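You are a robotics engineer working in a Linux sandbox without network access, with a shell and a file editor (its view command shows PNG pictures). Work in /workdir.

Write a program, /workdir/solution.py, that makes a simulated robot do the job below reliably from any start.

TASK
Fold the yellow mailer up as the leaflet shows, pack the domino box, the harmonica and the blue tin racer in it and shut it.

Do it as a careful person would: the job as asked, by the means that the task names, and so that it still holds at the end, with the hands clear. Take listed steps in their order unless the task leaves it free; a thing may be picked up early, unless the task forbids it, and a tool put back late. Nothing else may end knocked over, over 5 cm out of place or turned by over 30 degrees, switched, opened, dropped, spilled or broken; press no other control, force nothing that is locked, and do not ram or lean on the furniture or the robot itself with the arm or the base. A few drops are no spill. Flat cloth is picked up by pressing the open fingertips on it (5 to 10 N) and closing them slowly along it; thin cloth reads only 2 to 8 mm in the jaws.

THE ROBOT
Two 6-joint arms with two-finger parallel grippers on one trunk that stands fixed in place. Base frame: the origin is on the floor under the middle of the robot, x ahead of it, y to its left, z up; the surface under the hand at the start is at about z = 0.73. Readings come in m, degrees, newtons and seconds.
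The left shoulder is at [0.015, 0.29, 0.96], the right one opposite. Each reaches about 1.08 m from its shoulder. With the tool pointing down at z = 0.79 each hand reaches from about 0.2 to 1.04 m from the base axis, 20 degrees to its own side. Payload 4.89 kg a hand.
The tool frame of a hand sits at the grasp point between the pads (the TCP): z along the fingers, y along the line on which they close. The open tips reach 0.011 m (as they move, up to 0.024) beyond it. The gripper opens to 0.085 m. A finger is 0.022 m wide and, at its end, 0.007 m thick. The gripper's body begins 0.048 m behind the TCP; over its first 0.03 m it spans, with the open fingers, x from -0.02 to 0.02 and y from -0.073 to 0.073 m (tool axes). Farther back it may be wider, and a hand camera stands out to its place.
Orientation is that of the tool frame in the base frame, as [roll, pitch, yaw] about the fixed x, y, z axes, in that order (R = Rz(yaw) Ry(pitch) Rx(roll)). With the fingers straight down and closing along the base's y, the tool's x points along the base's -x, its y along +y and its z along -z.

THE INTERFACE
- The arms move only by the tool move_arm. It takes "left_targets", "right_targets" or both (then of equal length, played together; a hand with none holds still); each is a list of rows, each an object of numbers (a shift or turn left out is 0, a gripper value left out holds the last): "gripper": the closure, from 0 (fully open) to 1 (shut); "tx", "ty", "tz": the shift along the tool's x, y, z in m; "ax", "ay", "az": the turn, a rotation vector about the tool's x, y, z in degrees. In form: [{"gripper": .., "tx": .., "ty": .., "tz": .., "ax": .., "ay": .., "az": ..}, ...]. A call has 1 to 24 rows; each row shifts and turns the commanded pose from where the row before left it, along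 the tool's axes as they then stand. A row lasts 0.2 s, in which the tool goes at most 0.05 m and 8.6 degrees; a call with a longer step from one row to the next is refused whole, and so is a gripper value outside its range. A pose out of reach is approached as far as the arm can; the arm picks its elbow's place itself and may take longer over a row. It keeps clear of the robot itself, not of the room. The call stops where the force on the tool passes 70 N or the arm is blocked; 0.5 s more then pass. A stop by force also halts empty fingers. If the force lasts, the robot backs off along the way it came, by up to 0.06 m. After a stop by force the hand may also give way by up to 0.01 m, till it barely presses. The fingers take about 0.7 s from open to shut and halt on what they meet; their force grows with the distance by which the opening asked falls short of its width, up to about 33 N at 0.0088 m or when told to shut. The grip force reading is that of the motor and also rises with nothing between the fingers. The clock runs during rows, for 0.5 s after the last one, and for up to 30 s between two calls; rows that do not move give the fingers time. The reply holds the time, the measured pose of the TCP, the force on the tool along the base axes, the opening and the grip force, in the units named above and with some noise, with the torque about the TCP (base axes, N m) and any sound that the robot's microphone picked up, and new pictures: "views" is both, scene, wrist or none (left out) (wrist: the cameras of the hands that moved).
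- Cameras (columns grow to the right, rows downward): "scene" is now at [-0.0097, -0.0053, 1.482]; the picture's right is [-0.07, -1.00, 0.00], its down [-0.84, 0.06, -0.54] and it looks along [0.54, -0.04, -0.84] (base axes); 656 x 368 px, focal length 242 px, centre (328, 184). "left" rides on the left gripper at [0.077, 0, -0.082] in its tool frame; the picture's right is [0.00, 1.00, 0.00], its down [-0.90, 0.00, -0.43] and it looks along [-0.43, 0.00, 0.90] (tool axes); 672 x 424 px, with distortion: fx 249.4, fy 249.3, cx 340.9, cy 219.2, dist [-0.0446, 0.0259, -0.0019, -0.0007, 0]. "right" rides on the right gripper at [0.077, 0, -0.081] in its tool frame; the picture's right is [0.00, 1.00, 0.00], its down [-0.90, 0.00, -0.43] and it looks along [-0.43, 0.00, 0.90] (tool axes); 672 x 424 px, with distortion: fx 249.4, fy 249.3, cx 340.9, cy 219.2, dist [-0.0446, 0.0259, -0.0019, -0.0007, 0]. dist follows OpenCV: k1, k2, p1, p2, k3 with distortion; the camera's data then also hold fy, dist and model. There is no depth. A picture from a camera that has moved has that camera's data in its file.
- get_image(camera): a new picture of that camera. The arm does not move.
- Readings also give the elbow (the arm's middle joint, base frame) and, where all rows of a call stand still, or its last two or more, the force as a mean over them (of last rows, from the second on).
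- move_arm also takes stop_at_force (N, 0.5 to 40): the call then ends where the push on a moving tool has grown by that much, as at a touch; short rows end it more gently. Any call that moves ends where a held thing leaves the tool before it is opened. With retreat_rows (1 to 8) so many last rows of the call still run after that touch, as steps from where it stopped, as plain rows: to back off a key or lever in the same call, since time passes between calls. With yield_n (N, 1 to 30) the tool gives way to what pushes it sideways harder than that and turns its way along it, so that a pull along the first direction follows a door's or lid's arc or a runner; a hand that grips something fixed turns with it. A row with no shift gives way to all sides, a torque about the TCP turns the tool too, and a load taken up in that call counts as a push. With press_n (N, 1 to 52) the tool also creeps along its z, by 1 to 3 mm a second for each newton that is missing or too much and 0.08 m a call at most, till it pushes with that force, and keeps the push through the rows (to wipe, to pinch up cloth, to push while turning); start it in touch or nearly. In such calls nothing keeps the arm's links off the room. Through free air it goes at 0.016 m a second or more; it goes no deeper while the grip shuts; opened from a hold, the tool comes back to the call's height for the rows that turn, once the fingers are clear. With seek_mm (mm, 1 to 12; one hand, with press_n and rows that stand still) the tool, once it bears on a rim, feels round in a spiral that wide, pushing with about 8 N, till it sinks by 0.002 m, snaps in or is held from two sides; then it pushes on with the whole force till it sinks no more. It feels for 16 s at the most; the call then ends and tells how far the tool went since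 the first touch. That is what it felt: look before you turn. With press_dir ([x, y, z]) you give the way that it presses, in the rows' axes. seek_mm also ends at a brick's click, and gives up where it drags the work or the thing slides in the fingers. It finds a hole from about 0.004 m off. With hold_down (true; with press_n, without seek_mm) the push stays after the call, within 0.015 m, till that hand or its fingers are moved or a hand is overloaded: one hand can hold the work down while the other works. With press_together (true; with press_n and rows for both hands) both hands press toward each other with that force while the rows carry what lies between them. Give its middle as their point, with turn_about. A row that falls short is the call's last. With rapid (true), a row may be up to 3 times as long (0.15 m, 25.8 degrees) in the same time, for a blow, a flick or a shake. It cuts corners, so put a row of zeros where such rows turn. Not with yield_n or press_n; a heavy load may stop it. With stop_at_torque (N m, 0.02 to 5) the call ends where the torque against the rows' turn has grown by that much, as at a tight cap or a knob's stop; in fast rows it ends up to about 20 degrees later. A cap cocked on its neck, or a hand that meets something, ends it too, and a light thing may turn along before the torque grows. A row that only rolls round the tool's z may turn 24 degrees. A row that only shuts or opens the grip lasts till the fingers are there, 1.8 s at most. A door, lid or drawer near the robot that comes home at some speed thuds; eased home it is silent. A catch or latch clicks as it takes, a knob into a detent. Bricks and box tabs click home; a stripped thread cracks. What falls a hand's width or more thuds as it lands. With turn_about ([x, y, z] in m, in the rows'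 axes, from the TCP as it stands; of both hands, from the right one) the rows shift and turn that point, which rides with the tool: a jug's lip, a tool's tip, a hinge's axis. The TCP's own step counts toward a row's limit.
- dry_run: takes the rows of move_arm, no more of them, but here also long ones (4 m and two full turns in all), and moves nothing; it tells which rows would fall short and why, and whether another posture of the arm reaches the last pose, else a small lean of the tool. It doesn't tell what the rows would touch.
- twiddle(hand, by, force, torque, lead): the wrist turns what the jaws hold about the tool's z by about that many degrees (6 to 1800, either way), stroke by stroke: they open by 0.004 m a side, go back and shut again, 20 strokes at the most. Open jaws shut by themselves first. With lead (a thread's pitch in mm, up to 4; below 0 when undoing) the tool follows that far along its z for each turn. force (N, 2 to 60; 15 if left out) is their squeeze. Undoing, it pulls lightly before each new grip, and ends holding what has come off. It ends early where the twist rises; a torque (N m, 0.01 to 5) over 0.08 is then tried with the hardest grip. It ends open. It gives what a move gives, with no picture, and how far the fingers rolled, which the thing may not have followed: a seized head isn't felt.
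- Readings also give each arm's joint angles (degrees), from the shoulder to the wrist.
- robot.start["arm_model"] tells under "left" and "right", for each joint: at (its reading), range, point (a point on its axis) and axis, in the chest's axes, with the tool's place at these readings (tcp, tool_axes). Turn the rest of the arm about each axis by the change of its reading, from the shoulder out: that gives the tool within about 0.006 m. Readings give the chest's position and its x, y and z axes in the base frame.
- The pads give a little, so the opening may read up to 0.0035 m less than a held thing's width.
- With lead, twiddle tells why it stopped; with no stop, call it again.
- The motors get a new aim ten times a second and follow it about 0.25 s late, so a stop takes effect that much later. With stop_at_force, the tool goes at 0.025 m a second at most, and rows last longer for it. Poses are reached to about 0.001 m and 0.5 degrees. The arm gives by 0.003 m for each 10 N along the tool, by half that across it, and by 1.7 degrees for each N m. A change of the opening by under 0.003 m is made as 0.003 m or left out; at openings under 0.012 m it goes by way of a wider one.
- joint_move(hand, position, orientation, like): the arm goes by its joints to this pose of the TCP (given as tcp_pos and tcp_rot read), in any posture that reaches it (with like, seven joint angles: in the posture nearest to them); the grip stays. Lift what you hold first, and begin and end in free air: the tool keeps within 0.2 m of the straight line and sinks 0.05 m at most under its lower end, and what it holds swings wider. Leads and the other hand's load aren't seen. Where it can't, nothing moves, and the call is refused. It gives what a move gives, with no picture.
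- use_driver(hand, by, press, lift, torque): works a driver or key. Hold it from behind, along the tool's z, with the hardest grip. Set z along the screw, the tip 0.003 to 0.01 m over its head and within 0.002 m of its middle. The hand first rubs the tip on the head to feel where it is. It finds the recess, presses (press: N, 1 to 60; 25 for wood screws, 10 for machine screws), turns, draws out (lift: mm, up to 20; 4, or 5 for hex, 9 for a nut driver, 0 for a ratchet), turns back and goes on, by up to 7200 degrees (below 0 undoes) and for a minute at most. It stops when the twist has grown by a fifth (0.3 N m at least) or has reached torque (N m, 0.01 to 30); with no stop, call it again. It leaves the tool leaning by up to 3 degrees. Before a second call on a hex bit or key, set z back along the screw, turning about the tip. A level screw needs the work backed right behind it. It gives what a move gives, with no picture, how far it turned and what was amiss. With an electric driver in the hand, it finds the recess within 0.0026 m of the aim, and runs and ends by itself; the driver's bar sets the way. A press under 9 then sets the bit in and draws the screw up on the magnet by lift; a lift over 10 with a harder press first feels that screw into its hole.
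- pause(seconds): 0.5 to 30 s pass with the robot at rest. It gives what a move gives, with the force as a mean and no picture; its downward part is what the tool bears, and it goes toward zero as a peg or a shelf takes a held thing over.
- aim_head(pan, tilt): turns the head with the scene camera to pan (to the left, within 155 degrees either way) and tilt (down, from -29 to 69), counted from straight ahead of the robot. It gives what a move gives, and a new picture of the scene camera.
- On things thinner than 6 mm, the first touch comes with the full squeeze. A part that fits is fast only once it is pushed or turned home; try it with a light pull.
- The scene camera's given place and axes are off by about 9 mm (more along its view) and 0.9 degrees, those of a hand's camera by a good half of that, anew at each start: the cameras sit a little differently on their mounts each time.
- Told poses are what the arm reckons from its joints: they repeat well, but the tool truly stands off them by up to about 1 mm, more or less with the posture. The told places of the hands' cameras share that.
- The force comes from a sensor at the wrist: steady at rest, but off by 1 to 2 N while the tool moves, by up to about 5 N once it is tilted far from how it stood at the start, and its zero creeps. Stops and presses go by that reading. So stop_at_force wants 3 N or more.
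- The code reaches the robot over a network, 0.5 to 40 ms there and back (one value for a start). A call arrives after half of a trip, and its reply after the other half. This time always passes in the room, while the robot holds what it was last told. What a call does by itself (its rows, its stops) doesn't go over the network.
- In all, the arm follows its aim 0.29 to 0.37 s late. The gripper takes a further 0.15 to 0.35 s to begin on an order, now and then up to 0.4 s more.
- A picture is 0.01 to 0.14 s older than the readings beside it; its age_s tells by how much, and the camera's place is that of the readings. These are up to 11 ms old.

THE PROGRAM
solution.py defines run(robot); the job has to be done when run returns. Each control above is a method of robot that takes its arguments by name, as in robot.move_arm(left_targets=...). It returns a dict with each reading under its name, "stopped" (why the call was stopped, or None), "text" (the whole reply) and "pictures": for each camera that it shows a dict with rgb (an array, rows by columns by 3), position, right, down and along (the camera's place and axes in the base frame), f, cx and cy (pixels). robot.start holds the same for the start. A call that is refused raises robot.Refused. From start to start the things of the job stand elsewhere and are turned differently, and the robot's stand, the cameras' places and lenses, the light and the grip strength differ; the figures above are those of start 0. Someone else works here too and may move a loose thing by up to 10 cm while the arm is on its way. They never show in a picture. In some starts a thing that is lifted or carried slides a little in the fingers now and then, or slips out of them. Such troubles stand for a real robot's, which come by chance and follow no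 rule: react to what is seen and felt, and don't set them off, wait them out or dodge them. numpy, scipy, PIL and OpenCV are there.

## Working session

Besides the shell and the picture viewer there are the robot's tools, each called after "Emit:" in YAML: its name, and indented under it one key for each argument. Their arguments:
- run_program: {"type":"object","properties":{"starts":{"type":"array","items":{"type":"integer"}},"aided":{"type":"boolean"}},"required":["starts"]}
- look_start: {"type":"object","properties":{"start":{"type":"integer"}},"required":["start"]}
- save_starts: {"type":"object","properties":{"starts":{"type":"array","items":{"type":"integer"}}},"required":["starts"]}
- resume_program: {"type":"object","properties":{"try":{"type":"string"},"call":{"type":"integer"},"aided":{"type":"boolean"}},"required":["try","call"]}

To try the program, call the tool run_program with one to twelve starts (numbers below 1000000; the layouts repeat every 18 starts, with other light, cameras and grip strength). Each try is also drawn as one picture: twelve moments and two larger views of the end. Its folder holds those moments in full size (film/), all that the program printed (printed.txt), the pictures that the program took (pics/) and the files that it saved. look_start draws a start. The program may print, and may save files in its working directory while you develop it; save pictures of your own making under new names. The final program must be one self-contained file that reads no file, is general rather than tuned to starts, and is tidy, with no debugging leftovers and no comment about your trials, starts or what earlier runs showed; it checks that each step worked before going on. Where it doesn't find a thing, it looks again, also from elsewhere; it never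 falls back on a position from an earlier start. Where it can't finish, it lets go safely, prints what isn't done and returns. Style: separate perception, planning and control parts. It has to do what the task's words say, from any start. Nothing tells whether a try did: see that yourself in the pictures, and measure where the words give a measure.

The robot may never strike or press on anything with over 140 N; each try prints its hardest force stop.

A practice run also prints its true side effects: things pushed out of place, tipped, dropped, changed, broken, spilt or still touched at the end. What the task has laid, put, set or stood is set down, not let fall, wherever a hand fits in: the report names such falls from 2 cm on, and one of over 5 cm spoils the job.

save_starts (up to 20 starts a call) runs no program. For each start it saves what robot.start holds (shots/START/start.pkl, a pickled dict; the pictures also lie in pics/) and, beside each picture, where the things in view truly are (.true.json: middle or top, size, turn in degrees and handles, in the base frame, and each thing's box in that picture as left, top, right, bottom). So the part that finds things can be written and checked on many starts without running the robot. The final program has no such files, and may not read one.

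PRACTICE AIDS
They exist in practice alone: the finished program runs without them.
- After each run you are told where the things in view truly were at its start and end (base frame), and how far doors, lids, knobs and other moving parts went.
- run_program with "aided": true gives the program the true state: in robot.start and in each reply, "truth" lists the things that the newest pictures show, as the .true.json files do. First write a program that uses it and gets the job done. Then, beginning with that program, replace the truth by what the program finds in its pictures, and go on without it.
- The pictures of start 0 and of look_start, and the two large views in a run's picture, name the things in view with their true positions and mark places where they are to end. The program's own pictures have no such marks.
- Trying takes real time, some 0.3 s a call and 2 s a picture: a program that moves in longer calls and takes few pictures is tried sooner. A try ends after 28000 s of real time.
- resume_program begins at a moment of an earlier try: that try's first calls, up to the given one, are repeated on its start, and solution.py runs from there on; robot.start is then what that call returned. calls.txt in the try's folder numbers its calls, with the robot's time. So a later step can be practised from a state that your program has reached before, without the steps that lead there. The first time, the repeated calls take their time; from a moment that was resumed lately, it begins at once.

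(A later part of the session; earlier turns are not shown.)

```bash
cd /workdir; cat src/g_job.py
```

```text
# ---------------------------------------------------------------- the job

def sweep(crease, likeliest, low, high):
    return [{crease: angle} for angle in (likeliest, *range(low, high + 1, 12))]


def wall_states(side, *triples):
    return [dict(zip((('outer', side), ('top', side), ('inner', side)), triple)) for triple in triples]


LOOSE_WALLS = (40, 1, 30), (0, 0, 0), (0, 0, 34), (20, 0, 32), (45, 5, 48), (48, 12, 72), (52, 37, 78), (52, 52, 74), (70, 60, 80)


class Job:
    """Each step acts, and is followed by a check that tells from new pictures whether it is done."""

    def __init__(self, robot):
        self.rig, self.eyes, self.room = Rig(robot), Eyes(robot), None
        self.angles, self.sightings, self.margin, self.attempt = {}, {}, 0, 0

    def steps(self):
        def sided(text, act, check, sides):
            return [(text.format(HANDS[side]), partial(act, side), partial(check, side)) for side in sides]

        return [('finding the blank', self.survey, lambda: self.room is not None),
                ('the front wall', self.front, self.front_is_up),
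                ('lifting the lid', self.swing, self.lid_is_lifted),
                ('the back wall', self.back, self.back_is_up),
                *sided('the {} ears', self.ears, self.ears_are_in, (1, -1)),
                *sided('the {} side wall', self.wall, self.wall_is_locked, (-1, 1)),
                *[(f'packing the {thing.name}', partial(self.pack, thing), partial(self.is_packed, thing)) for thing in THINGS],
                ('checking the contents', self.repack, lambda: self.amiss() is None),
                *sided('the {} wing', self.wing, self.wing_is_in, (1, -1)),
                ('the tuck flap', self.tuck, self.tuck_is_in),
                ('shutting the lid', self.shut, self.is_shut)]

    def run(self):
        steps = self.steps()
        for number, (text, act, check) in enumerate(steps):
            if not self.carry_out(text, act, check):
                print('Not done:', ', '.join(step[0] for step in steps[number:]))
                return
        print('The mailer is folded, packed and shut.')

    def carry_out(self, text, act, check):
        self.margin = 0
        for self.attempt in range(6):
            self.guarded(text, act)
            if self.guarded(text, check):
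                return True
        return False

    def guarded(self, text, action):
        """Runs an action. If it fails, both hands let go and back off."""
        try:
            return action()
        except Failed as failure:
            print(f'{text}: {failure}')
            self.margin += 12 * isinstance(failure, OutOfReach)
            for hand in sorted(self.rig.pair(1), key=Hand.opening, reverse=True):
                with suppress(Failed):
                    withdraw(hand)

    # ------------------------------------------------------------ looking and getting ready

    def hands(self):
        """Both hands, each in the frame of its own side; the one that reaches farther across comes first."""
        return sorted((self.rig.pair(arm)[0] for arm in HANDS), key=lambda hand: hand.aim()[0][0])

    def park(self):
        for hand in self.hands():
            hand.wait_at(*PARK)

    def overview(self, pan=0, tilt=55):
        """A picture of the table with both arms out of the way."""
        for hand in self.hands():
            retire(hand)
        self.rig.robot.aim_head(pan=pan, tilt=tilt)
        return self.eyes.look('scene')[0]

    def survey(self):
        """Finds the blank and what stands round it, and how the cameras sit."""
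        for mount in self.eyes.mounts.values():
            mount[:] = 0
        views = [self.overview(*((0, 55), (15, 48), (-15, 48))[self.attempt % 3])]
        frame = find_blank(views[0])
        if frame is None:
            raise Failed('it is not to be seen')
        self.rig.frame = frame
        self.park()
        views += self.eyes.look('left', 'right')
        self.rig.frame = fit(views, search(views[1:], frame, Shape({}), 44, 6), {}, cameras=MOUNT_ERRORS)[0]
        for arm in HANDS:
            self.rig.pair(arm)[0].fly(vec(150, 110, 190), lean(0, 0, 35))
        views += self.eyes.look('left', 'right')
        self.rig.frame = fit(views, self.rig.frame, {}, cameras=MOUNT_ERRORS)[0]
        self.park()
        first, last = (recognise(scene, self.rig.frame, {}, [{}], ())[0] for scene in (views[:1], self.eyes.look('scene')))
        if first.gap(last) > 6 or misfit(views, self.rig.frame, {})[0] > ASTRAY:
            raise Failed('the pictures of it do not agree')
        self.room = Room(views[0], self.rig.frame)
        self.sight_things(views[0])

    def sight_things(self, view):
        """Notes where a picture from the head shows the things; they are looked for near each other first."""
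        def on_mat(places):
            return self.room.at(self.room.support, places) > 0

        centre = vec(560, 0, TABLE + BOARD)
        for thing in THINGS[::-1]:
            place = find_thing(view, thing, centre, 200, on_mat) or find_thing(view, thing, vec(560, 0, centre[2]), 480, on_mat)
            if place:
                self.sightings[thing.name], centre = place, place.origin

    def inspect(self, states=({},), creases=()):
        """Looks at the mailer with both hands off it."""
        self.park()
        self.rig.frame, self.angles = recognise(self.eyes.look(), self.rig.frame, self.angles, states, creases)

    def glance(self, camera):
        """Looks at the mailer from the head and from an idle hand. Tells how far it has moved."""
        old = self.rig.frame
        self.rig.frame, _ = recognise(self.eyes.look('scene', camera), old, self.angles, [{}], ())
        return old.gap(self.rig.frame)

    def settle(self, name):
        """Slides the mailer, if need be, to where a stage can be worked. Returns the working and the holding hand."""
        stages = list(STAGES.values())[list(STAGES).index(name):]
        for _ in range(4):
            places = Places(self.rig.frame, self.room)
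            side = places.side_for(stages[0], self.margin)
            flat = self.angle('front') < 60
            move, arm = (None, None) if side else places.best(stages, TOW_FLAT if flat else TOW_WALL, self.margin)
            if move is None:
                break
            worker, other = self.rig.pair(arm)
            self.park()
            retire(other)
            tow(worker, flat, *move * (arm, 1, arm))
            self.rig.frame = self.rig.frame.moved(*move)
            self.inspect()
        side = side or Places(self.rig.frame, self.room).side_for(stages[0], 0)
        if not side:
            raise Failed('there is no place within reach to work on the mailer')
        return self.rig.pair(side)

    def hold_down(self, holder, pose, push=(0, 0), force=40):
        """Holds the mailer, and makes sure that it still lies where it was seen."""
        hold(holder, pose, push, force)
        if self.glance(HANDS[-holder.arm]) > 10:
            raise Failed('the mailer has been moved')

    def angle(self, crease):
        return self.angles.get(crease, 0)

    def lid_angle(self):
        return self.angle('back') + self.angle('lid')

    # ------------------------------------------------------------ folding the box

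    def front(self):
        worker, holder = self.settle('front')
        self.hold_down(holder, HOLD_BEHIND, (0, -12), 45)
        if self.angle('front') < 28:
            pry(worker, FRONT_FLAP)
        push_front(worker, 154.5 + 3 * (self.angle('front') > 70))
        self.angles.update({('ear', side, -1): -35 for side in HANDS})
        unhold(holder)

    def front_is_up(self):
        self.inspect(sweep('front', 90, 0, 120), ['front'])
        return self.angle('front') > 80

    def swing(self):
        worker, holder = self.settle('swing')
        self.hold_down(holder, HOLD_LID, (0, 12), 45)
        if self.angle('flap') < 28:
            pry(worker, TUCK_FLAP)
        scoop(worker, TUCK_FLAP.crease, V, 58, swinging_lid(0)[1])
        unhold(holder)
        hold(holder, HOLD_SIDE, force=45)
        swing_lid(worker)
        unhold(holder)

    def lid_is_lifted(self):
        states = [{'back': back, 'lid': 0, 'flap': flap} for back in (71, 0, 12, 24, 36, 48, 60) for flap in (5, 42)]
        self.inspect(states, ['back', 'lid', 'flap'])
        return self.angle('back') > 55

    def back(self):
        worker, holder = self.settle('back')
        self.hold_down(holder, HOLD_UNDER_LID, (0, 6), 45)
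        push_back(worker, 159 + 2 * (self.angle('lid') < -25))
        self.angles.update({('ear', side, 1): -40 for side in HANDS})
        unhold(holder)

    def back_is_up(self):
        self.inspect([{'back': back, 'lid': lid} for back in (88, 71) for lid in (-42, -20, 0)], ['back', 'lid', 'flap'])
        return self.angle('back') > 79

    def ears(self, side):
        worker, holder = self.settle(('ears', side))
        self.hold_down(holder, HOLD_FLOOR)
        for end in (-1, 1):
            if self.angle(('ear', side, end)) < 80:
                push_ear(worker, end)
        unhold(holder)

    def ears_are_in(self, side):
        self.inspect([{('ear', side, -1): front, ('ear', side, 1): back} for front in (90, 25, -35) for back in (90, 25, -40)],
                     ['front', 'back'])
        return min(self.angle(('ear', side, end)) for end in (-1, 1)) > 80

    def wall(self, side):
        worker, holder = self.settle(('wall', side))
        self.hold_down(holder, HOLD_FLOOR, (7, 0))
        outer, top, inner = (self.angle((part, side)) for part in ('outer', 'top', 'inner'))
        if outer < 30:
            if inner < 25:
                pry(worker, SIDE_FLAP)
            scoop(worker, vec(175.3, 0, 0), U, 64, UPRIGHT)
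            raise_side(worker)
        if outer + top + inner < 120:
            roll_side(worker)
        else:
            gather_side(worker, outer)
        turn_side_down(worker)
        lock_side(worker)
        unhold(holder)

    def wall_is_locked(self, side):
        locked, *loose = wall_states(side, (90, 90, 90), *LOOSE_WALLS)
        self.inspect([locked, *loose], ['front', 'back', ('outer', side), ('top', side)])
        if self.angle(('outer', side)) < 82:
            return False
        self.angles.update(locked)
        return True

    # ------------------------------------------------------------ packing

    def hand_for(self, thing, place):
        """The hand on a thing's side of the mailer, and the most upright pose in which it reaches round the thing."""
        p, along = self.rig.frame.from_base(place.origin), place.yaw - self.rig.frame.yaw
        hand = Hand(self.rig, 1 if p[0] > -150 else -1, 1)
        if in_box(p):
            return hand, gripping(p, off_wall(p, wrap(along + 90, 180) - 90, thing.grip), thing.grip)
        home = bearing(hand.shoulder() - p)
        for tilt in (0, -6, 6, -12, 12, -18, 18, -24, 24):
            pose = gripping(p, lean(tilt, home, home + wrap(along - home, 180)), thing.grip)
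            if hand.spare(pose, shifted(pose, W * 170)) > -8:
                return hand, pose
        raise Failed('it lies out of reach')

    def find_in_box(self, thing):
        (hand, other), frame = self.rig.pair(1), self.rig.frame
        other.wait_at(*ASIDE)
        travel(hand, *OVER_BOX, 60)
        hand.wait(0.5)
        view = self.eyes.look(hand.name)[0]
        place = find_thing(view, thing._replace(metal=False), frame.to_base(W * (MAT + CARD)), 90,
                           lambda places: (abs(frame.from_base(places)[..., :2]) < (84, 50)).all(-1))
        return place_by_end(view, thing, place, -frame.axes[:, 1]) if place and thing.metal else place

    def find_on_table(self, thing, guess, height, radius):
        hand, pose = self.hand_for(thing, guess)
        self.rig.pair(hand.arm)[1].wait_at(*ASIDE)
        travel(hand, *backed(pose, height), min(thing.width + 26, 85))
        hand.wait(0.5)
        view = self.eyes.look(hand.name)[0]
        place = find_thing(view, thing, guess.origin, radius, lambda places: ~in_box(self.rig.frame.from_base(places)))
        return place and ground(view, thing, place)

    def find(self, thing):
        """Looks for a thing where it was last, then in the box, and then all over the table."""
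        def near_sighting():
            guess = self.sightings.get(thing.name)
            if guess and not in_box(self.rig.frame.from_base(guess.origin)):
                return self.find_on_table(thing, guess, 170, 140)

        place = near_sighting() or self.find_in_box(thing)
        if not place:
            self.sight_things(self.overview())
            place = near_sighting()
        if not place:
            raise Failed('it is not to be seen')
        return place

    def pack(self, thing):
        self.settle('pack')
        place = self.find(thing)
        inside = in_box(self.rig.frame.from_base(place.origin))
        for _ in range(0 if inside else 4):
            self.sightings[thing.name] = guess = place
            place = self.find_on_table(thing, guess, 75, 40) or self.find(thing)
            if np.linalg.norm(place.origin - guess.origin) < 9:
                break
        self.sightings[thing.name] = place
        hand, pose = self.hand_for(thing, place)
        travel(hand, *backed(pose, 90 if inside else 70))
        try:
            pick(hand, pose, min(thing.width + (14 if inside else 26), 85))
            self.carry(hand, thing, pose)
        finally:
            x, y, _ = self.rig.measured(hand.name)[0]
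            self.sightings[thing.name] = Frame(x, y, place.yaw, TABLE + BOARD)

    def carry(self, hand, thing, origin):
        """Takes a thing that a hand holds into the box, or else back to where it came from."""
        origin = hand.to_base(*origin)[:2]
        try:
            travel(hand, *backed(stowing(thing), 90), carrying=True)
            self.glance(HANDS[-hand.arm])
            stow(hand, stowing(thing))
        except Failed:
            if hand.opening() > 12:
                travel(hand, *backed(hand.from_base(*origin), 90), carrying=True)
                lower(hand, hand.from_base(*origin))
                let_go(hand)
            raise

    def is_packed(self, thing):
        last = self.sightings.get(thing.name)
        place = last and np.linalg.norm(last.origin - self.rig.frame.origin) < 200 and self.find_in_box(thing)
        return place and is_stowed(thing, self.rig.frame.from_base(corners(thing, place)))

    def amiss(self):
        return next((thing for thing in THINGS if not self.is_packed(thing)), None)

    def repack(self):
        thing = self.attempt and self.amiss()
        if thing:
            self.pack(thing)

    # ------------------------------------------------------------ shutting

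    def wing(self, side):
        self.inspect(creases=['lid'])
        worker, holder = self.settle(('wing', side))
        self.hold_down(holder, HOLD_RIM, (4, 0), 28)
        fold_wing(worker, self.lid_angle(), max(self.angle(('wing', side)), 28), 149 + 4 * (self.angle(('wing', side)) > 60))
        unhold(holder)

    def wing_is_in(self, side):
        self.inspect(sweep(('wing', side), 87, 0, 108), [('wing', side), 'lid'])
        return self.angle(('wing', side)) > 76

    def tuck(self):
        worker, holder = self.settle('lid')
        self.hold_down(holder, HOLD_RIM, (4, 0), 28)
        fold_tuck(worker, self.lid_angle(), max(self.angle('flap'), 28))
        self.angles['flap'] = 57
        unhold(holder)

    def tuck_is_in(self):
        self.inspect([{'lid': lid} for lid in (-44, -34)], ['flap', 'lid'])
        return self.angle('flap') > 44

    def shut(self):
        worker, holder = self.settle('lid')
        self.hold_down(holder, HOLD_RIM, (4, 0), 28)
        if self.lid_angle() < 150:
            shut_lid(worker, self.lid_angle())
        else:
            worker.fly(*astride(on_lid(158, 48) + W * 50, 20, 85))
        press_lid(worker)
        unhold(holder)

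    def is_shut(self):
        shut = {'lid': 90, 'flap': 90, ('wing', -1): 90, ('wing', 1): 90}
        self.inspect([shut, *[{**shut, 'lid': lid} for lid in (83, 76, 69)], *[{'lid': lid, 'flap': 60} for lid in range(-48, 85, 6)]])
        return self.angle('lid') == 90
```

```bash
cd /workdir; cat src/f_moves.py
```

```text
# ---------------------------------------------------------------- control: the moves

def hold(hand, pose, push=(0, 0), force=40):
    """Presses the shut tip on the card, with a push along the table."""
    (p, R), wanted = pose, vec(-push[0], -push[1], force)
    hand.fly(*backed(pose, 110), 0)
    hand.feel((p + W * 6, R))
    aim = p - wanted / STIFFNESS
    hand.go((p, R), (aim, R), step=4)
    for _ in range(3):
        missing = wanted - hand.force()
        if np.linalg.norm(missing) < 4:
            break
        aim = aim - np.clip(missing / 3.3, -6, 6)
        hand.go((aim, R), step=4)
    if hand.force()[2] < force / 2 or abs(hand.pose()[0][2] - p[2]) > 7:
        raise Failed('the holding hand did not find the card where it should be')


def unhold(hand):
    pose = hand.pose()[0] + W * 6, hand.aim()[1]
    hand.go(shifted(pose, -W * 6), pose, backed(pose, 110))


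def withdraw(hand):
    """Lets go of whatever the hand has or presses, and takes it up out of the way."""
    hand.go(hand.pose(), step=5)
    if hand.opening() > 1:
        hand.grip(min(hand.opening() + 16, 85))
    p, R = backed(hand.aim(), 45)
    if hand.aim()[0][2] < 170:
        hand.go((p, R), (vec(p[0], p[1], max(p[2], 160)), R), step=20)


def retire(hand):
    hand.fly(*hand.from_base(*retired(hand.arm)), 0)


def bear(hand, aim, R, force):
    """Goes to an aim that lies under what the hand touches, and on till it bears down with the force."""
    for _ in range(4):
        hand.go((aim, R), step=2.5)
        missing = force - hand.force()[2]
        if missing < 3:
            break
        aim = aim - W * min(missing / 2.6, 6)


def insist(hand, p, R):
    """Leans on, against the arm's give, till the tip really is at a point."""
    for _ in range(3):
        error = p - hand.pose()[0]
        if np.linalg.norm(error) < 1 or np.linalg.norm(hand.force()) > 30:
            break
        hand.go((hand.aim()[0] + error, R), step=3)


def check_pinch(hand):
    if not 1.2 < hand.opening() < 7:
        raise Failed('there is no card between the fingers')


def pinch(hand):
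    hand.grip(0)
    check_pinch(hand)


def pry(hand, flap):
    """Presses the side of the tip on a flat flap's edge and takes the edge up by friction."""
    (above, near), beside = prying_from_above(flap), prying(flap, depth=-6)
    hand.fly(*above, 0, then=[near])
    for force in flap.force + vec(0, 3, 5, 7):
        depth = (force - 5) / STIFFNESS
        hand.go(beside, prying(flap, depth=-2), prying(flap, depth=depth), step=3)
        for _ in range(5):
            missing = force - hand.force() @ flap.out
            if abs(missing) < 2:
                break
            depth += np.clip(missing / 3.2, -3, 4)
            hand.go(prying(flap, depth=depth), step=3)
        hand.go(*[prying(flap, angle, depth) for angle in (3, 6, 9, 12, 16, 20, 25)])
        if hand.force() @ flap.out > 6:
            break
        hand.go(shifted(beside, W * 30), near)
    else:
        raise Failed('a flap would not lift')
    hand.go(*[prying(flap, angle, depth) for angle in np.linspace(30, flap.top, 8)])
    pose = hand.pose()[0], flap.tool
    hand.go(pose, shifted(pose, flap.out * 2 + W * 12))


def scoop(hand, crease, out, length, R):
    """Stands a flap that slopes up on end between the open fingers, and pinches it."""
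    def around(angle, opening):
        return (crease + out * (length * cosd(angle) + CARD / 2 - opening / 2)
                + W * (length * sind(angle) - 26 - shortening(opening)), R, opening)

    p = crease + out * (length - 24)
    hand.fly(p + W * (length + 22), R, 60, then=[(p + W * 10, R)])
    hand.go(*[around(angle, 60) for angle in (42, 54, 65, 75)], step=20)
    hand.go(around(80, 45), around(85, 30), around(88, 15), (crease + W * (length - 25), R, 0), step=10)
    pinch(hand)


def push_front(hand, angle):
    """Folds the front wall, which slopes up, over to an angle, so that it springs back to upright."""
    hand.fly(vec(30, -150, 75), UPRIGHT, 0, then=[(vec(30, -150, 20), UPRIGHT)])
    hand.go((vec(30, -125, 22), UPRIGHT), (vec(30, -100, 37), UPRIGHT), step=25)
    hand.go(*map(behind_front, np.linspace(70, angle + 2.5, 9)), step=14)
    insist(hand, *behind_front(angle))
    hand.wait(8)
    hand.go(*map(behind_front, (140, 122, 105, 87, 70)), (vec(30, -110, 50), UPRIGHT), (vec(60, -110, 130), UPRIGHT), step=25)


def swing_lid(hand):
    """Swings the lid and the back wall up by the pinched tuck flap, and lets go."""
    hand.go(*map(swinging_lid, (8, 16, 26, 38, 52, 66, 80, 95, 110, 125, 138)), step=27)
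    hand.wait(3)
    hand.go(*map(swinging_lid, (125, 110, 95, 80)), step=30)
    hand.grip(60)
    hand.go(shifted(swinging_lid(80), W * 60), (*CLEAR_OF_LID, 0))


def push_back(hand, angle):
    """Folds the back wall over to an angle from under the lid, so that it springs back to upright."""
    hand.fly(*BESIDE_LID, 0, then=[UNDER_LID])
    try:
        hand.go(shifted(UNDER_LID, vec(-25, -40, 0)), behind_back(75), step=14)
        hand.go(*map(behind_back, np.linspace(90, angle + 1, 8)), step=7)
        insist(hand, *behind_back(angle))
        hand.wait(8)
        hand.go(*map(behind_back, (140, 122, 105, 87, 75)), step=25)
    finally:
        hand.go(UNDER_LID, BESIDE_LID, shifted(BESIDE_LID, vec(10, -90, 90)), step=30)


def push_ear(hand, end):
    """Folds an ear over so far that it springs back to square."""
    R = behind_ear(end, 0)[1]
    hand.fly(*beside_ear(end), 0, then=[before_ear(end)])
    hand.go(behind_ear(end, -25, 50), behind_ear(end, -12, 46), *[behind_ear(end, a) for a in range(0, 156, 11)], step=14)
    hand.wait(6)
    hand.go(*[behind_ear(end, a) for a in (135, 115, 95, 75)], (vec(150, 10 * end, 25), R), (vec(200, 0, 70), R))


def raise_side(hand):
    """Stands the outer wall up by the pinched inner one, and lets go."""
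    def carried(angle):
        return vec(103.2 + 72 * cosd(angle), 0, 31 + 72 * sind(angle)), UPRIGHT

    hand.go(*map(carried, np.linspace(15, 76, 6)), step=16)
    bear(hand, *carried(88), 0)
    top = hand.aim()
    hand.go((*shifted(top, U * 20), 62), shifted(top, U * 25), shifted(top, U * 25), shifted(top, vec(50, 0, 50)))


def roll_side(hand):
    """Rolls the inner wall, which stands up, over till it is level."""
    hand.fly(*over_wall(212, 145), then=[over_wall(212, 80)])
    hand.go(behind_inner(45, 67), behind_inner(60, 84), behind_inner(74, 103), step=14)
    hand.go(behind_inner(82, 122), behind_inner(84, 140), behind_inner(84, 160), over_wall(66, 74, 58), step=9)


def gather_side(hand, outer):
    """Takes a wall that has sprung half open between the fingers again."""
    start = shifted(behind_outer(outer), U * 20)
    hand.fly(*shifted(start, vec(20, 0, 70)), then=[start])
    hand.go(*map(behind_outer, np.linspace(outer, 88, 5)), *[behind_outer(88, opening) for opening in (70, 55, 55)], step=8)
    hand.go(over_wall(63, 63, 45), step=4, angle=4)


def turn_side_down(hand):
    """Stands the outer wall upright, so that the inner one clears the ears, and turns that down between the fingers."""
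    hand.go(over_wall(66, 65, 48), *[over_wall(66, 61, 39)] * 4, step=4)
    hand.go(over_wall(68, 50, 36), over_wall(75, 39, 30), over_wall(84, 32, 21), step=3)


def lock_side(hand):
    """Squeezes the rolled wall and presses on it with the palm till its tabs click into the floor's slots."""
    (p, R), clicks = ON_WALL, hand.rig.clicks
    hand.go((p - U * 2, R, 17), step=5, angle=5)
    for opening in (5, 0, 5):
        hand.go((p, R), step=3)
        hand.grip(opening)
        p = vec(hand.pose()[0][0], *p[1:])
        bear(hand, p + vec(0, -3.5, -20), R, 56)
        hand.go((hand.pose()[0], R), step=4)
        hand.grip(15)
        if hand.rig.clicks > clicks:
            bear(hand, p + vec(0, -3.5, -20), R, 50)
            break
    pose = hand.pose()[0] + W * 4, R
    hand.go(pose, step=4)
    hand.grip(50)
    hand.go(shifted(pose, W * 100))


def fold_wing(hand, lid, start, angle):
    """Pinches a wing and folds it over to an angle, so that it springs back to square."""
    def at(wing):
        return on_wing(np.interp(wing, (start, 150), (lid, max(lid, 65))), wing)

    hand.fly(*backed(at(start), 65), 85)
    hand.go(at(start), step=20)
    pinch(hand)
    hand.go(*map(at, np.linspace(start, angle, 19)[1:]))
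    hand.wait(8)
    hand.go(*map(at, np.linspace(angle, 90, 10)[1:]))
    hand.grip(50)
    hand.go(backed(at(90), 70))


def fold_tuck(hand, lid, start):
    """Pinches the tuck flap and breaks its crease in."""
    def at(flap):
        return on_tuck(np.interp(flap, (start, 104), (lid, 40)), flap)

    hand.fly(*backed(at(start), 60), 80)
    hand.go(at(start), step=20)
    pinch(hand)
    hand.go(*map(at, np.linspace(start, 104, 12)[1:]))
    hand.wait(3)
    check_pinch(hand)
    hand.go(*map(at, np.linspace(104, 60, 7)[1:]))
    hand.grip(50)
    hand.go(backed(at(60), 65))


def shut_lid(hand, lid):
    """Brings the lid over with one finger and bends the tuck flap in with the other."""
    hand.fly(*shifted(behind_lid(lid), OVER_TUCK), then=[behind_lid(lid)])
    hand.go(*[astride(on_lid(a, np.interp(a, (60, 110), (8, 27))), -40, 85) for a in np.linspace(lid, 118, 12)], step=16)
    hand.go(*[astride(on_lid(118, 27), -40, opening) for opening in (75, 62, 50, 50, 50)])
    hand.go(*[on_corner(*state) for state in ((122, 62, 30), (128, 72, 31), (134, 84, 32), (140, 96, 33),
                                              (146, 110, 34), (152, 111, 34), (158, 110, 34))], step=4, angle=3)
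    hand.go(*[astride(on_lid(158, 48), 20, opening) for opening in (60, 72, 85, 85)])


def press_lid(hand):
    for angle in (164, 170, 176, 182):
        hand.go(astride(on_lid(angle, 42), np.interp(angle, (158, 182), (20, 10)), 85), step=4, angle=4)
        if hand.force()[2] > 14:
            break
    hand.wait(5)
    pose = hand.aim()
    hand.go(shifted(pose, W * 20), step=7)
    hand.go(shifted(pose, W * 110))


def tow(hand, flat, du, dv, dyaw):
    """Slides the mailer: flat, under the pressing finger tips, and else by its pinched front wall."""
    p, R = TOW_FLAT if flat else TOW_WALL
    hand.fly(p + W * 90, R, 85 if flat else 40, then=[(p + W * 8, R)])
    if flat:
        bear(hand, p - W * 7, R, 25)
    else:
        hand.go((p, R))
        pinch(hand)
    p = hand.aim()[0]
    hand.go(*[(turn(W, dyaw * k) @ p + vec(du, dv, 0) * k, turn(W, dyaw * k) @ R) for k in np.linspace(0, 1, 9)[1:]],
            step=10, angle=4)
    if not flat:
        hand.grip(40)
    hand.go(shifted(hand.aim(), W * 100))


def travel(hand, p, R, opening=None, **options):
    """Goes from over the box to over the table, or back, round the lid; the last of the way is straight."""
    start = hand.aim()[0]
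    outside = [q for q in (start, p) if abs(q[0]) > 190]
    if len(outside) == 1:
        gate = vec(GATE[0] * np.sign(outside[0][0]), GATE[1], max(GATE[2], min(start[2], p[2])))
        hand.go(*hand.swing(gate, R, opening), **options)
    hand.go(*hand.swing(p, R, opening), **options)


def pick(hand, pose, opening):
    """Lowers the open jaws round a thing, grips it and lifts it."""
    hand.arrive((*backed(pose, 70), opening))
    if hand.go(pose, step=5, stop_at_force=6):
        if np.linalg.norm(hand.pose()[0] - pose[0]) > 10:
            raise Failed('a finger came down on something')
        hand.go(backed(hand.pose(), 3))
    hand.grip(0)
    if hand.opening() < 12:
        raise Failed('the fingers shut on nothing')
    hand.go(backed(pose, 20), backed(pose, 95), step=20, carrying=True)


def lower(hand, pose):
    """Lowers what the hand holds till it touches. Tells how far short of a pose that was."""
    hand.go(backed(pose, -10), step=5, stop_at_force=4, carrying=True)
    return (pose[0] - hand.pose()[0]) @ pose[1][:, 2]


def stow(hand, pose):
    """Sets what the hand holds down in the box. Where it lands on a rim, it tries a little further on or back."""
    for shift in (0, 7, -7, 14, -14, 22, -22):
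        target = shifted(pose, V * shift)
        hand.arrive(backed(target, 90), step=20, carrying=True)
        short = lower(hand, target)
        if short < 48:
            break
        hand.go(backed(target, 90), step=20, carrying=True)
    else:
        raise Failed('it does not go into the box')
    if short > 6:
        hand.go(target, step=3, stop_at_force=10, carrying=True)
    let_go(hand)


def let_go(hand):
    hand.grip(min(hand.opening() + 8, 85))
    hand.go(backed(hand.aim(), 25), backed(hand.aim(), 110), step=20)
```

```bash
cd /workdir; cat src/a_base.py src/e_control.py src/y_dev.py src/z_run.py
```

```text
"""Folds a roll-end mailer, packs three things in it and shuts it.

Lengths are in mm and angles in degrees. The mailer's frame has its origin on the table under the middle of the
box's floor, U to the right, V toward the lid and W up. A hand's pose is that of the tip of its shut fingers.
"""
import re
from collections import namedtuple
from contextlib import suppress
from functools import partial

import cv2
import numpy as np
from scipy.ndimage import map_coordinates
from scipy.optimize import least_squares
from scipy.spatial.transform import Rotation

U, V, W = np.eye(3)
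HANDS = {-1: 'left', 1: 'right'}
TABLE = 730.0
TIP = 24.0


class Failed(Exception):
    """A step did not come off."""


class OutOfReach(Failed):
    """An arm could not take a pose."""


# ---------------------------------------------------------------- geometry

def sind(a):
    return np.sin(np.radians(a))


def cosd(a):
    return np.cos(np.radians(a))


def vec(*values):
    return np.array(values, float)


def unit(v):
    return np.asarray(v, float) / np.linalg.norm(v)


def turn(axis, angle):
    return Rotation.from_rotvec(np.asarray(axis, float) * angle, degrees=True).as_matrix()


def turn_between(a, b):
    """The rotation vector, in the axes of a, that takes orientation a to b."""
    return Rotation.from_matrix(a.T @ b).as_rotvec(degrees=True)


def bearing(v):
    return np.degrees(np.arctan2(v[1], v[0]))


def wrap(angle, period=360):
    return (angle + period / 2) % period - period / 2


def lean(tilt, toward, camera):
    """A hand that points down, its body tilted to the bearing toward and its camera at the bearing camera."""
    x = vec(cosd(camera), sind(camera), 0)
    return turn([-sind(toward), cosd(toward), 0], tilt) @ np.column_stack([x, np.cross(-W, x), -W])


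class Frame:
    """An upright frame on the table."""

    def __init__(self, x, y, yaw, z=TABLE):
        self.origin, self.yaw, self.axes = vec(x, y, z), yaw, turn(W, yaw)

    def to_base(self, p):
        return np.asarray(p, float) @ self.axes.T + self.origin

    def from_base(self, p):
        return (np.asarray(p, float) - self.origin) @ self.axes

    def gap(self, other):
        """How far apart two frames put a point 10 cm from the origin, at the most."""
        return np.linalg.norm(self.origin - other.origin) + 100 * abs(sind(self.yaw - other.yaw))

    def moved(self, du, dv, dyaw=0.0, dw=0.0):
        x, y, z = self.to_base([du, dv, dw])
        return Frame(x, y, self.yaw + dyaw, z)


# ---------------------------------------------------------------- control: the hands

STIFFNESS = 2.9


class Rig:
    """The robot, its last readings, the poses last asked of its hands, and the mailer's frame."""

    def __init__(self, robot):
        self.robot, self.reply, self.frame, self.clicks = robot, robot.start, Frame(450, 0, -90), 0
        self.aims = {name: self.measured(name) for name in HANDS.values()}
        self.tares = {name: np.zeros(3) for name in HANDS.values()}

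    def pair(self, side):
        """The hand on a side, and the other one, both moved as if that side were the right."""
        return Hand(self, side, side), Hand(self, -side, side)

    def measured(self, name):
        R = Rotation.from_euler('xyz', self.reply[name + '_tcp_rot'], degrees=True).as_matrix()
        return 1000 * np.array(self.reply[name + '_tcp_pos']) + R[:, 2] * TIP, R

    def force(self, name):
        return np.array(self.reply[name + '_contact_force']) - self.tares[name]

    def cut(self, name, stops, step, angle):
        """Cuts the way through stops, each (point, orientation, opening or None), into short steps."""
        (p, R), steps = self.aims[name], []
        for new_p, new_R, opening in stops:
            twist = turn_between(R, new_R)
            count = max(1, int(np.ceil(max(np.linalg.norm(new_p - p) / step, np.linalg.norm(twist) / angle) - 1e-6)))
            steps += [(p + (new_p - p) * k / count, R @ turn(twist, k / count), opening) for k in range(1, count + 1)]
            p, R = new_p, new_R
        return steps

    def play(self, name, steps, **options):
        """Plays steps in one call. Tells why it was stopped, if it was."""
        (p, R), rows = self.aims[name], []
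        for new_p, new_R, opening in steps:
            shift = R.T @ (new_p - new_R[:, 2] * TIP - p + R[:, 2] * TIP) / 1000
            rows.append(dict(zip(('tx', 'ty', 'tz', 'ax', 'ay', 'az'), map(float, (*shift, *turn_between(R, new_R))))))
            if opening is not None:
                rows[-1]['gripper'] = float(np.clip(1 - opening / 85, 0, 1))
            p, R = new_p, new_R
        try:
            self.reply = self.robot.move_arm(**{name + '_targets': rows}, **options)
        except self.robot.Refused as refusal:
            raise Failed(f'a move was refused: {refusal}')
        self.aims[name] = p, R
        self.clicks += self.reply['text'].count('click')
        if self.reply['stopped']:
            self.aims = {hand: self.measured(hand) for hand in self.aims}
        return self.reply['stopped']

    def follow(self, name, stops, step=44.0, angle=8.5, carrying=False, **options):
        """Moves a hand through stops of the base frame. Tells whether a touch that was asked for ended the move."""
        steps, other = self.cut(name, stops, step, angle), next(hand for hand in self.aims if hand != name)
        resting = self.aims[other]
        while steps:
            stopped = self.play(name, steps[:24], **options)
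            if stopped and 'left the tool' in stopped:
                if carrying:
                    raise Failed('it slipped from the fingers')
                self.follow(other, [(*resting, None)], step=5)
                row = re.search(r'row (\d+)', stopped)
                steps = self.cut(name, steps[int(row.group(1)) - 1 if row else 0:], step, angle)
                continue
            if stopped and 'stop_at_force' in options:
                return True
            if stopped:
                raise Failed(f'the {name} hand was stopped: {stopped}')
            steps = steps[24:]
            if self.lags(name):
                self.play(name, [(*self.aims[name], None)] * 2)
            if self.lags(name):
                self.aims[name] = self.measured(name)
                raise OutOfReach(f'the {name} hand fell short')
        return False

    def lags(self, name):
        (p, R), (aim, aim_R), load = self.measured(name), self.aims[name], np.linalg.norm(self.force(name))
        return np.linalg.norm(p - aim) > 9 + load / 1.5 or np.linalg.norm(turn_between(R, aim_R)) > 4 + load / 8

    def wait(self, seconds):
        self.reply = self.robot.pause(seconds=seconds)


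class Hand:
    """The left (-1) or right (1) hand, moved in the mailer's frame (side 1) or in its mirror image (side -1)."""

    def __init__(self, rig, arm, side):
        self.rig, self.arm, self.name = rig, arm, HANDS[arm]
        self.mirror, self.flip = vec(side, 1, 1), vec(1, side, 1)

    def to_base(self, p, R, opening=None):
        frame = self.rig.frame
        return frame.to_base(p * self.mirror), frame.axes @ (self.mirror[:, None] * R * self.flip), opening

    def from_base(self, p, R):
        frame = self.rig.frame
        return frame.from_base(p) * self.mirror, self.mirror[:, None] * (frame.axes.T @ R) * self.flip

    def pose(self):
        return self.from_base(*self.rig.measured(self.name))

    def aim(self):
        return self.from_base(*self.rig.aims[self.name])

    def force(self):
        return self.rig.force(self.name) @ self.rig.frame.axes * self.mirror

    def opening(self):
        return 1000 * self.rig.reply[self.name + '_gripper_width']

    def shoulder(self):
        return self.from_base(SHOULDER * (1, -self.arm, 1), UPRIGHT)[0]

    def spare(self, *poses):
        return min(Posture(self.arm, *self.to_base(*pose)[:2]).spare for pose in poses)

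    def go(self, *stops, **options):
        return self.rig.follow(self.name, [self.to_base(*stop) for stop in stops], **options)

    def grip(self, opening):
        self.go((*self.aim(), opening), self.aim(), self.aim())

    def swing(self, p, R, opening=None):
        """Stops on a straight line to a pose, along which the wrist rolls the way that keeps it from its stop."""
        def split(point, axes):
            axis = np.cross(-W, axes[:, 2])
            tilt = axis / max(np.linalg.norm(axis), 1e-9) * np.degrees(np.arccos(np.clip(-axes[2, 2], -1, 1)))
            home = back + wrap(bearing(self.shoulder() - point + WRIST * axes[:, 2]) - back)
            return np.r_[point, tilt, home + wrap(bearing(turn(tilt, -1) @ axes[:, 0]) - home)]

        back = bearing(self.shoulder() - p)
        a, b = split(*self.aim()), split(np.asarray(p, float), R)
        count = int(max(np.linalg.norm(b[:3] - a[:3]) / 43, np.linalg.norm(b[3:] - a[3:]) / 8.2)) + 1
        return [(x[:3], turn(x[3:6], 1) @ lean(0, 0, x[6]), opening) for x in np.linspace(a, b, count + 1)[1:]]

    def fly(self, p, R, opening=None, then=()):
        self.arrive(*self.swing(p, R, opening), *then)

    def wait_at(self, p, R):
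        if np.linalg.norm(self.aim()[0] - p) > 10:
            self.fly(p, R, 0)

    def arrive(self, *stops, **options):
        """Moves through free air, and at the end takes the readings as the hand's aim and as its zero of force."""
        self.go(*stops, stops[-1], stops[-1], stops[-1], **options)
        self.rig.aims[self.name] = self.rig.measured(self.name)
        self.rig.tares[self.name] = np.array(self.rig.reply[self.name + '_contact_force'])

    def feel(self, *stops, force=12, **options):
        """Moves through what should be free air, and stops at a touch."""
        if self.go(*stops, step=5, stop_at_force=force, **options):
            raise Failed(f'the {self.name} hand met something on its way')

    def wait(self, seconds):
        self.rig.wait(seconds)


np.set_printoptions(precision=1,suppress=True,linewidth=200)
import inspect,pickle,time,zlib
def _things(r):
    t=r.get('truth',[]); return t['things'] if isinstance(t,dict) else t
def _key(n):
    w=n[14:].split(); s={'left':-1,'right':1}.get(w[0]); n=' '.join(w[1:] if s else w)
    return {'front wall':'front','back wall':'back','lid':'lid','tuck flap':'flap','front ear':('ear',s,-1),'back ear':('ear',s,1),'outer wall':('outer',s),'wall top':('top',s),'inner wall':('inner',s),'lid wing':('wing',s)}[n]
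def _ab(k): return k if isinstance(k,str) else k[0][:3]+''.join('-+'[x>0] for x in k[1:])
class D:
    log=open('log.txt','w'); T={}; ang={}; calls=0; rig=None; looks=[]; job=None; pics=[]
def note(*a): print(*a,file=D.log,flush=True)
class Spy:
    def __init__(s,r): s.r=r; s.start=r.start; s.Refused=r.Refused
    def __getattr__(s,n):
        def f(**k):
            r=getattr(s.r,n)(**k); D.calls+=1
            ex=[l for l in r.get('text','').split('\n') if l.strip() and not re.match(r'(clock|left_|right_|chest |head pan|truth|stops so far|left joints allow|right joints allow)',l)]
            if ex and n!='get_image': note('   >>',n,' | '.join(ex).replace('; the commanded pose is now the measured one','')[:150])
            for x in _things(r):
                D.T[x['name']]=x
                if 'now' in x: D.ang[_key(x['name'])]=x['now']
            return r
        return f
def tab(h):
    a=np.cumsum([D.ang.get((k,h.arm),0) for k in('outer','top','inner')]); L=vec(65,7.1,66.3)
    return 'tab %.1f,%.1f'%(103.2+L@cosd(a),.95+L@sind(a))
D.tabs=('turn_side_down','roll_side','bear','gather_side','lock_side')
_go=Hand.go
def go(s,*a,**k):
    tag=[f.function for f in inspect.stack(0)[1:5] if f.function not in('go','fly','grip','arrive')][0]; old=dict(D.ang)
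    try: return _go(s,*a,**k)
    finally:
        (p,R),(c,C)=s.pose(),s.aim(); r=s.rig.reply
        note(f"#{D.calls} {tag[:10]:10s} {r['clock']:.0f} {s.name[0]}",p,'e',p-c,'%.1f'%np.linalg.norm(turn_between(R,C)),'F',s.force().round(0),'w%.1f/%.0f'%(s.opening(),r[s.name+'_gripper_force']),tab(s) if tag in D.tabs else '',(r['stopped'] or '')[:70],' '.join(f'{_ab(k)}={v:.0f}' for k,v in D.ang.items() if abs(v-old.get(k,0))>1.5))
Hand.go=go
def true_frame():
    m=D.T.get('yellow mailer')
    return m and Frame(*(1000*np.array(m['centre'][:2])),m['yaw'])
_look=Eyes.look
def look(s,*c):
    v=_look(s,*c); D.pics=[dict(camera=x.camera,rgb=np.uint8(x.rgb),position=x.position/1000,right=x.axes[0],down=x.axes[1],along=x.axes[2],f=x.focal[0],fy=x.focal[1],cx=x.centre[0],cy=x.centre[1],dist=x.distortion) for x in v]
    j=D.job; f=j.rig.frame; t=true_frame()
    pickle.dump(dict(pics=D.pics,tag=[x.function for x in inspect.stack(0)[1:5]],mounts={k:m.copy() for k,m in s.mounts.items()},frame=(*f.origin[:2],f.yaw),angles=dict(j.angles),true=t and (*t.origin[:2],t.yaw),true_angles=dict(D.ang),things=dict(D.T)),open(f'look{D.calls:03d}.pkl','wb'))
    return v
Eyes.look=look
def state(j):
    f=j.rig.frame; pickle.dump(dict(frame=(*f.origin[:2],f.yaw),angles=j.angles,mounts=j.eyes.mounts,room=j.room and {k:np.uint8(np.clip(v,0,120)) if v.ndim==2 else v for k,v in j.room.__dict__.items()},sight={k:(*v.origin[:2],v.yaw,v.origin[2]) for k,v in j.sightings.items()}),open(f'state{D.calls:03d}.pkl','wb'))
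_recognise=recognise
def recognise(views,frame,angles,states,creases):
    t0=time.process_time(); f,a=_recognise(views,frame,angles,states,creases); t=true_frame(); m=misfit(views,f,a); st=[x.function for x in inspect.stack(0)[1:4]]
    note(f"{'==' if st[0]=='inspect' else '=-'} #{D.calls} {st[1]} at {f.origin[0]:.0f},{f.origin[1]:.0f},{f.yaw:.0f} moved {f.gap(frame):.1f}",*(('err',f.from_base(t.origin)[:2],'%.1f'%(t.yaw-f.yaw)) if t else ()),'bare %.0f cpu %.1f'%(m[0],time.process_time()-t0),' '.join(f"{_ab(k)}={v:.0f}/{D.ang.get(k,np.nan):.0f}" for k,v in a.items() if st[0]=='inspect' and (angles.get(k)!=v or abs(v-D.ang.get(k,v))>8)))
    return f,a
_find=find_thing
def find_thing(view,thing,centre,radius,allowed=None):
    P=_find(view,thing,centre,radius,allowed); x=D.T.get({'racer':'blue tin racer'}.get(thing.name,thing.name))
    note(f'=- #{D.calls} see {thing.name[:5]} {view.camera} r{radius}',*(('none',) if P is None else (D.job.rig.frame.from_base(P.origin),'%.0f s%.2f'%(wrap(P.yaw-D.job.rig.frame.yaw,180),spot(view,thing,P.origin,1,1,[P.yaw])[1]),*(('err',Frame(*1000*np.array(x['centre'][:2]),x['yaw']).from_base(P.origin)[:2]) if x else ()))))
    return P
_guarded=Job.guarded
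def guarded(s,text,action):
    def a():
        try: return action()
        except Failed as e: note(f'FAILED #{D.calls}',text,e); raise
    return _guarded(s,text,a)
Job.guarded=guarded
_carry=Job.carry_out
def carry_out(s,text,*a):
    D.step+=1
    if not D.first<=D.step<=D.last: return True
    state(s); note(f'== step {D.step} {text} #{D.calls}'); return _carry(s,text,*a)
Job.carry_out=carry_out
def dev(first=0,last=99,resume=None,then=None):
    def run(robot):
        j=D.job=Job(Spy(robot)); D.step,D.first,D.last=-1,first,last
        if resume:
            s=pickle.loads(zlib.decompress(bytes.fromhex(resume[1]))); D.calls=resume[0]; j.rig.frame=Frame(*s['frame']); j.angles=s['angles']; j.eyes.mounts=s['mounts']; j.sightings={k:Frame(*v) for k,v in s.get('sight',{}).items()}
            j.room=Room.__new__(Room); j.room.__dict__={k:np.float32(v) for k,v in s['room'].items()}
        j.run()
        if then: then(j)
    return run


def run(robot):
    Job(robot).run()
```

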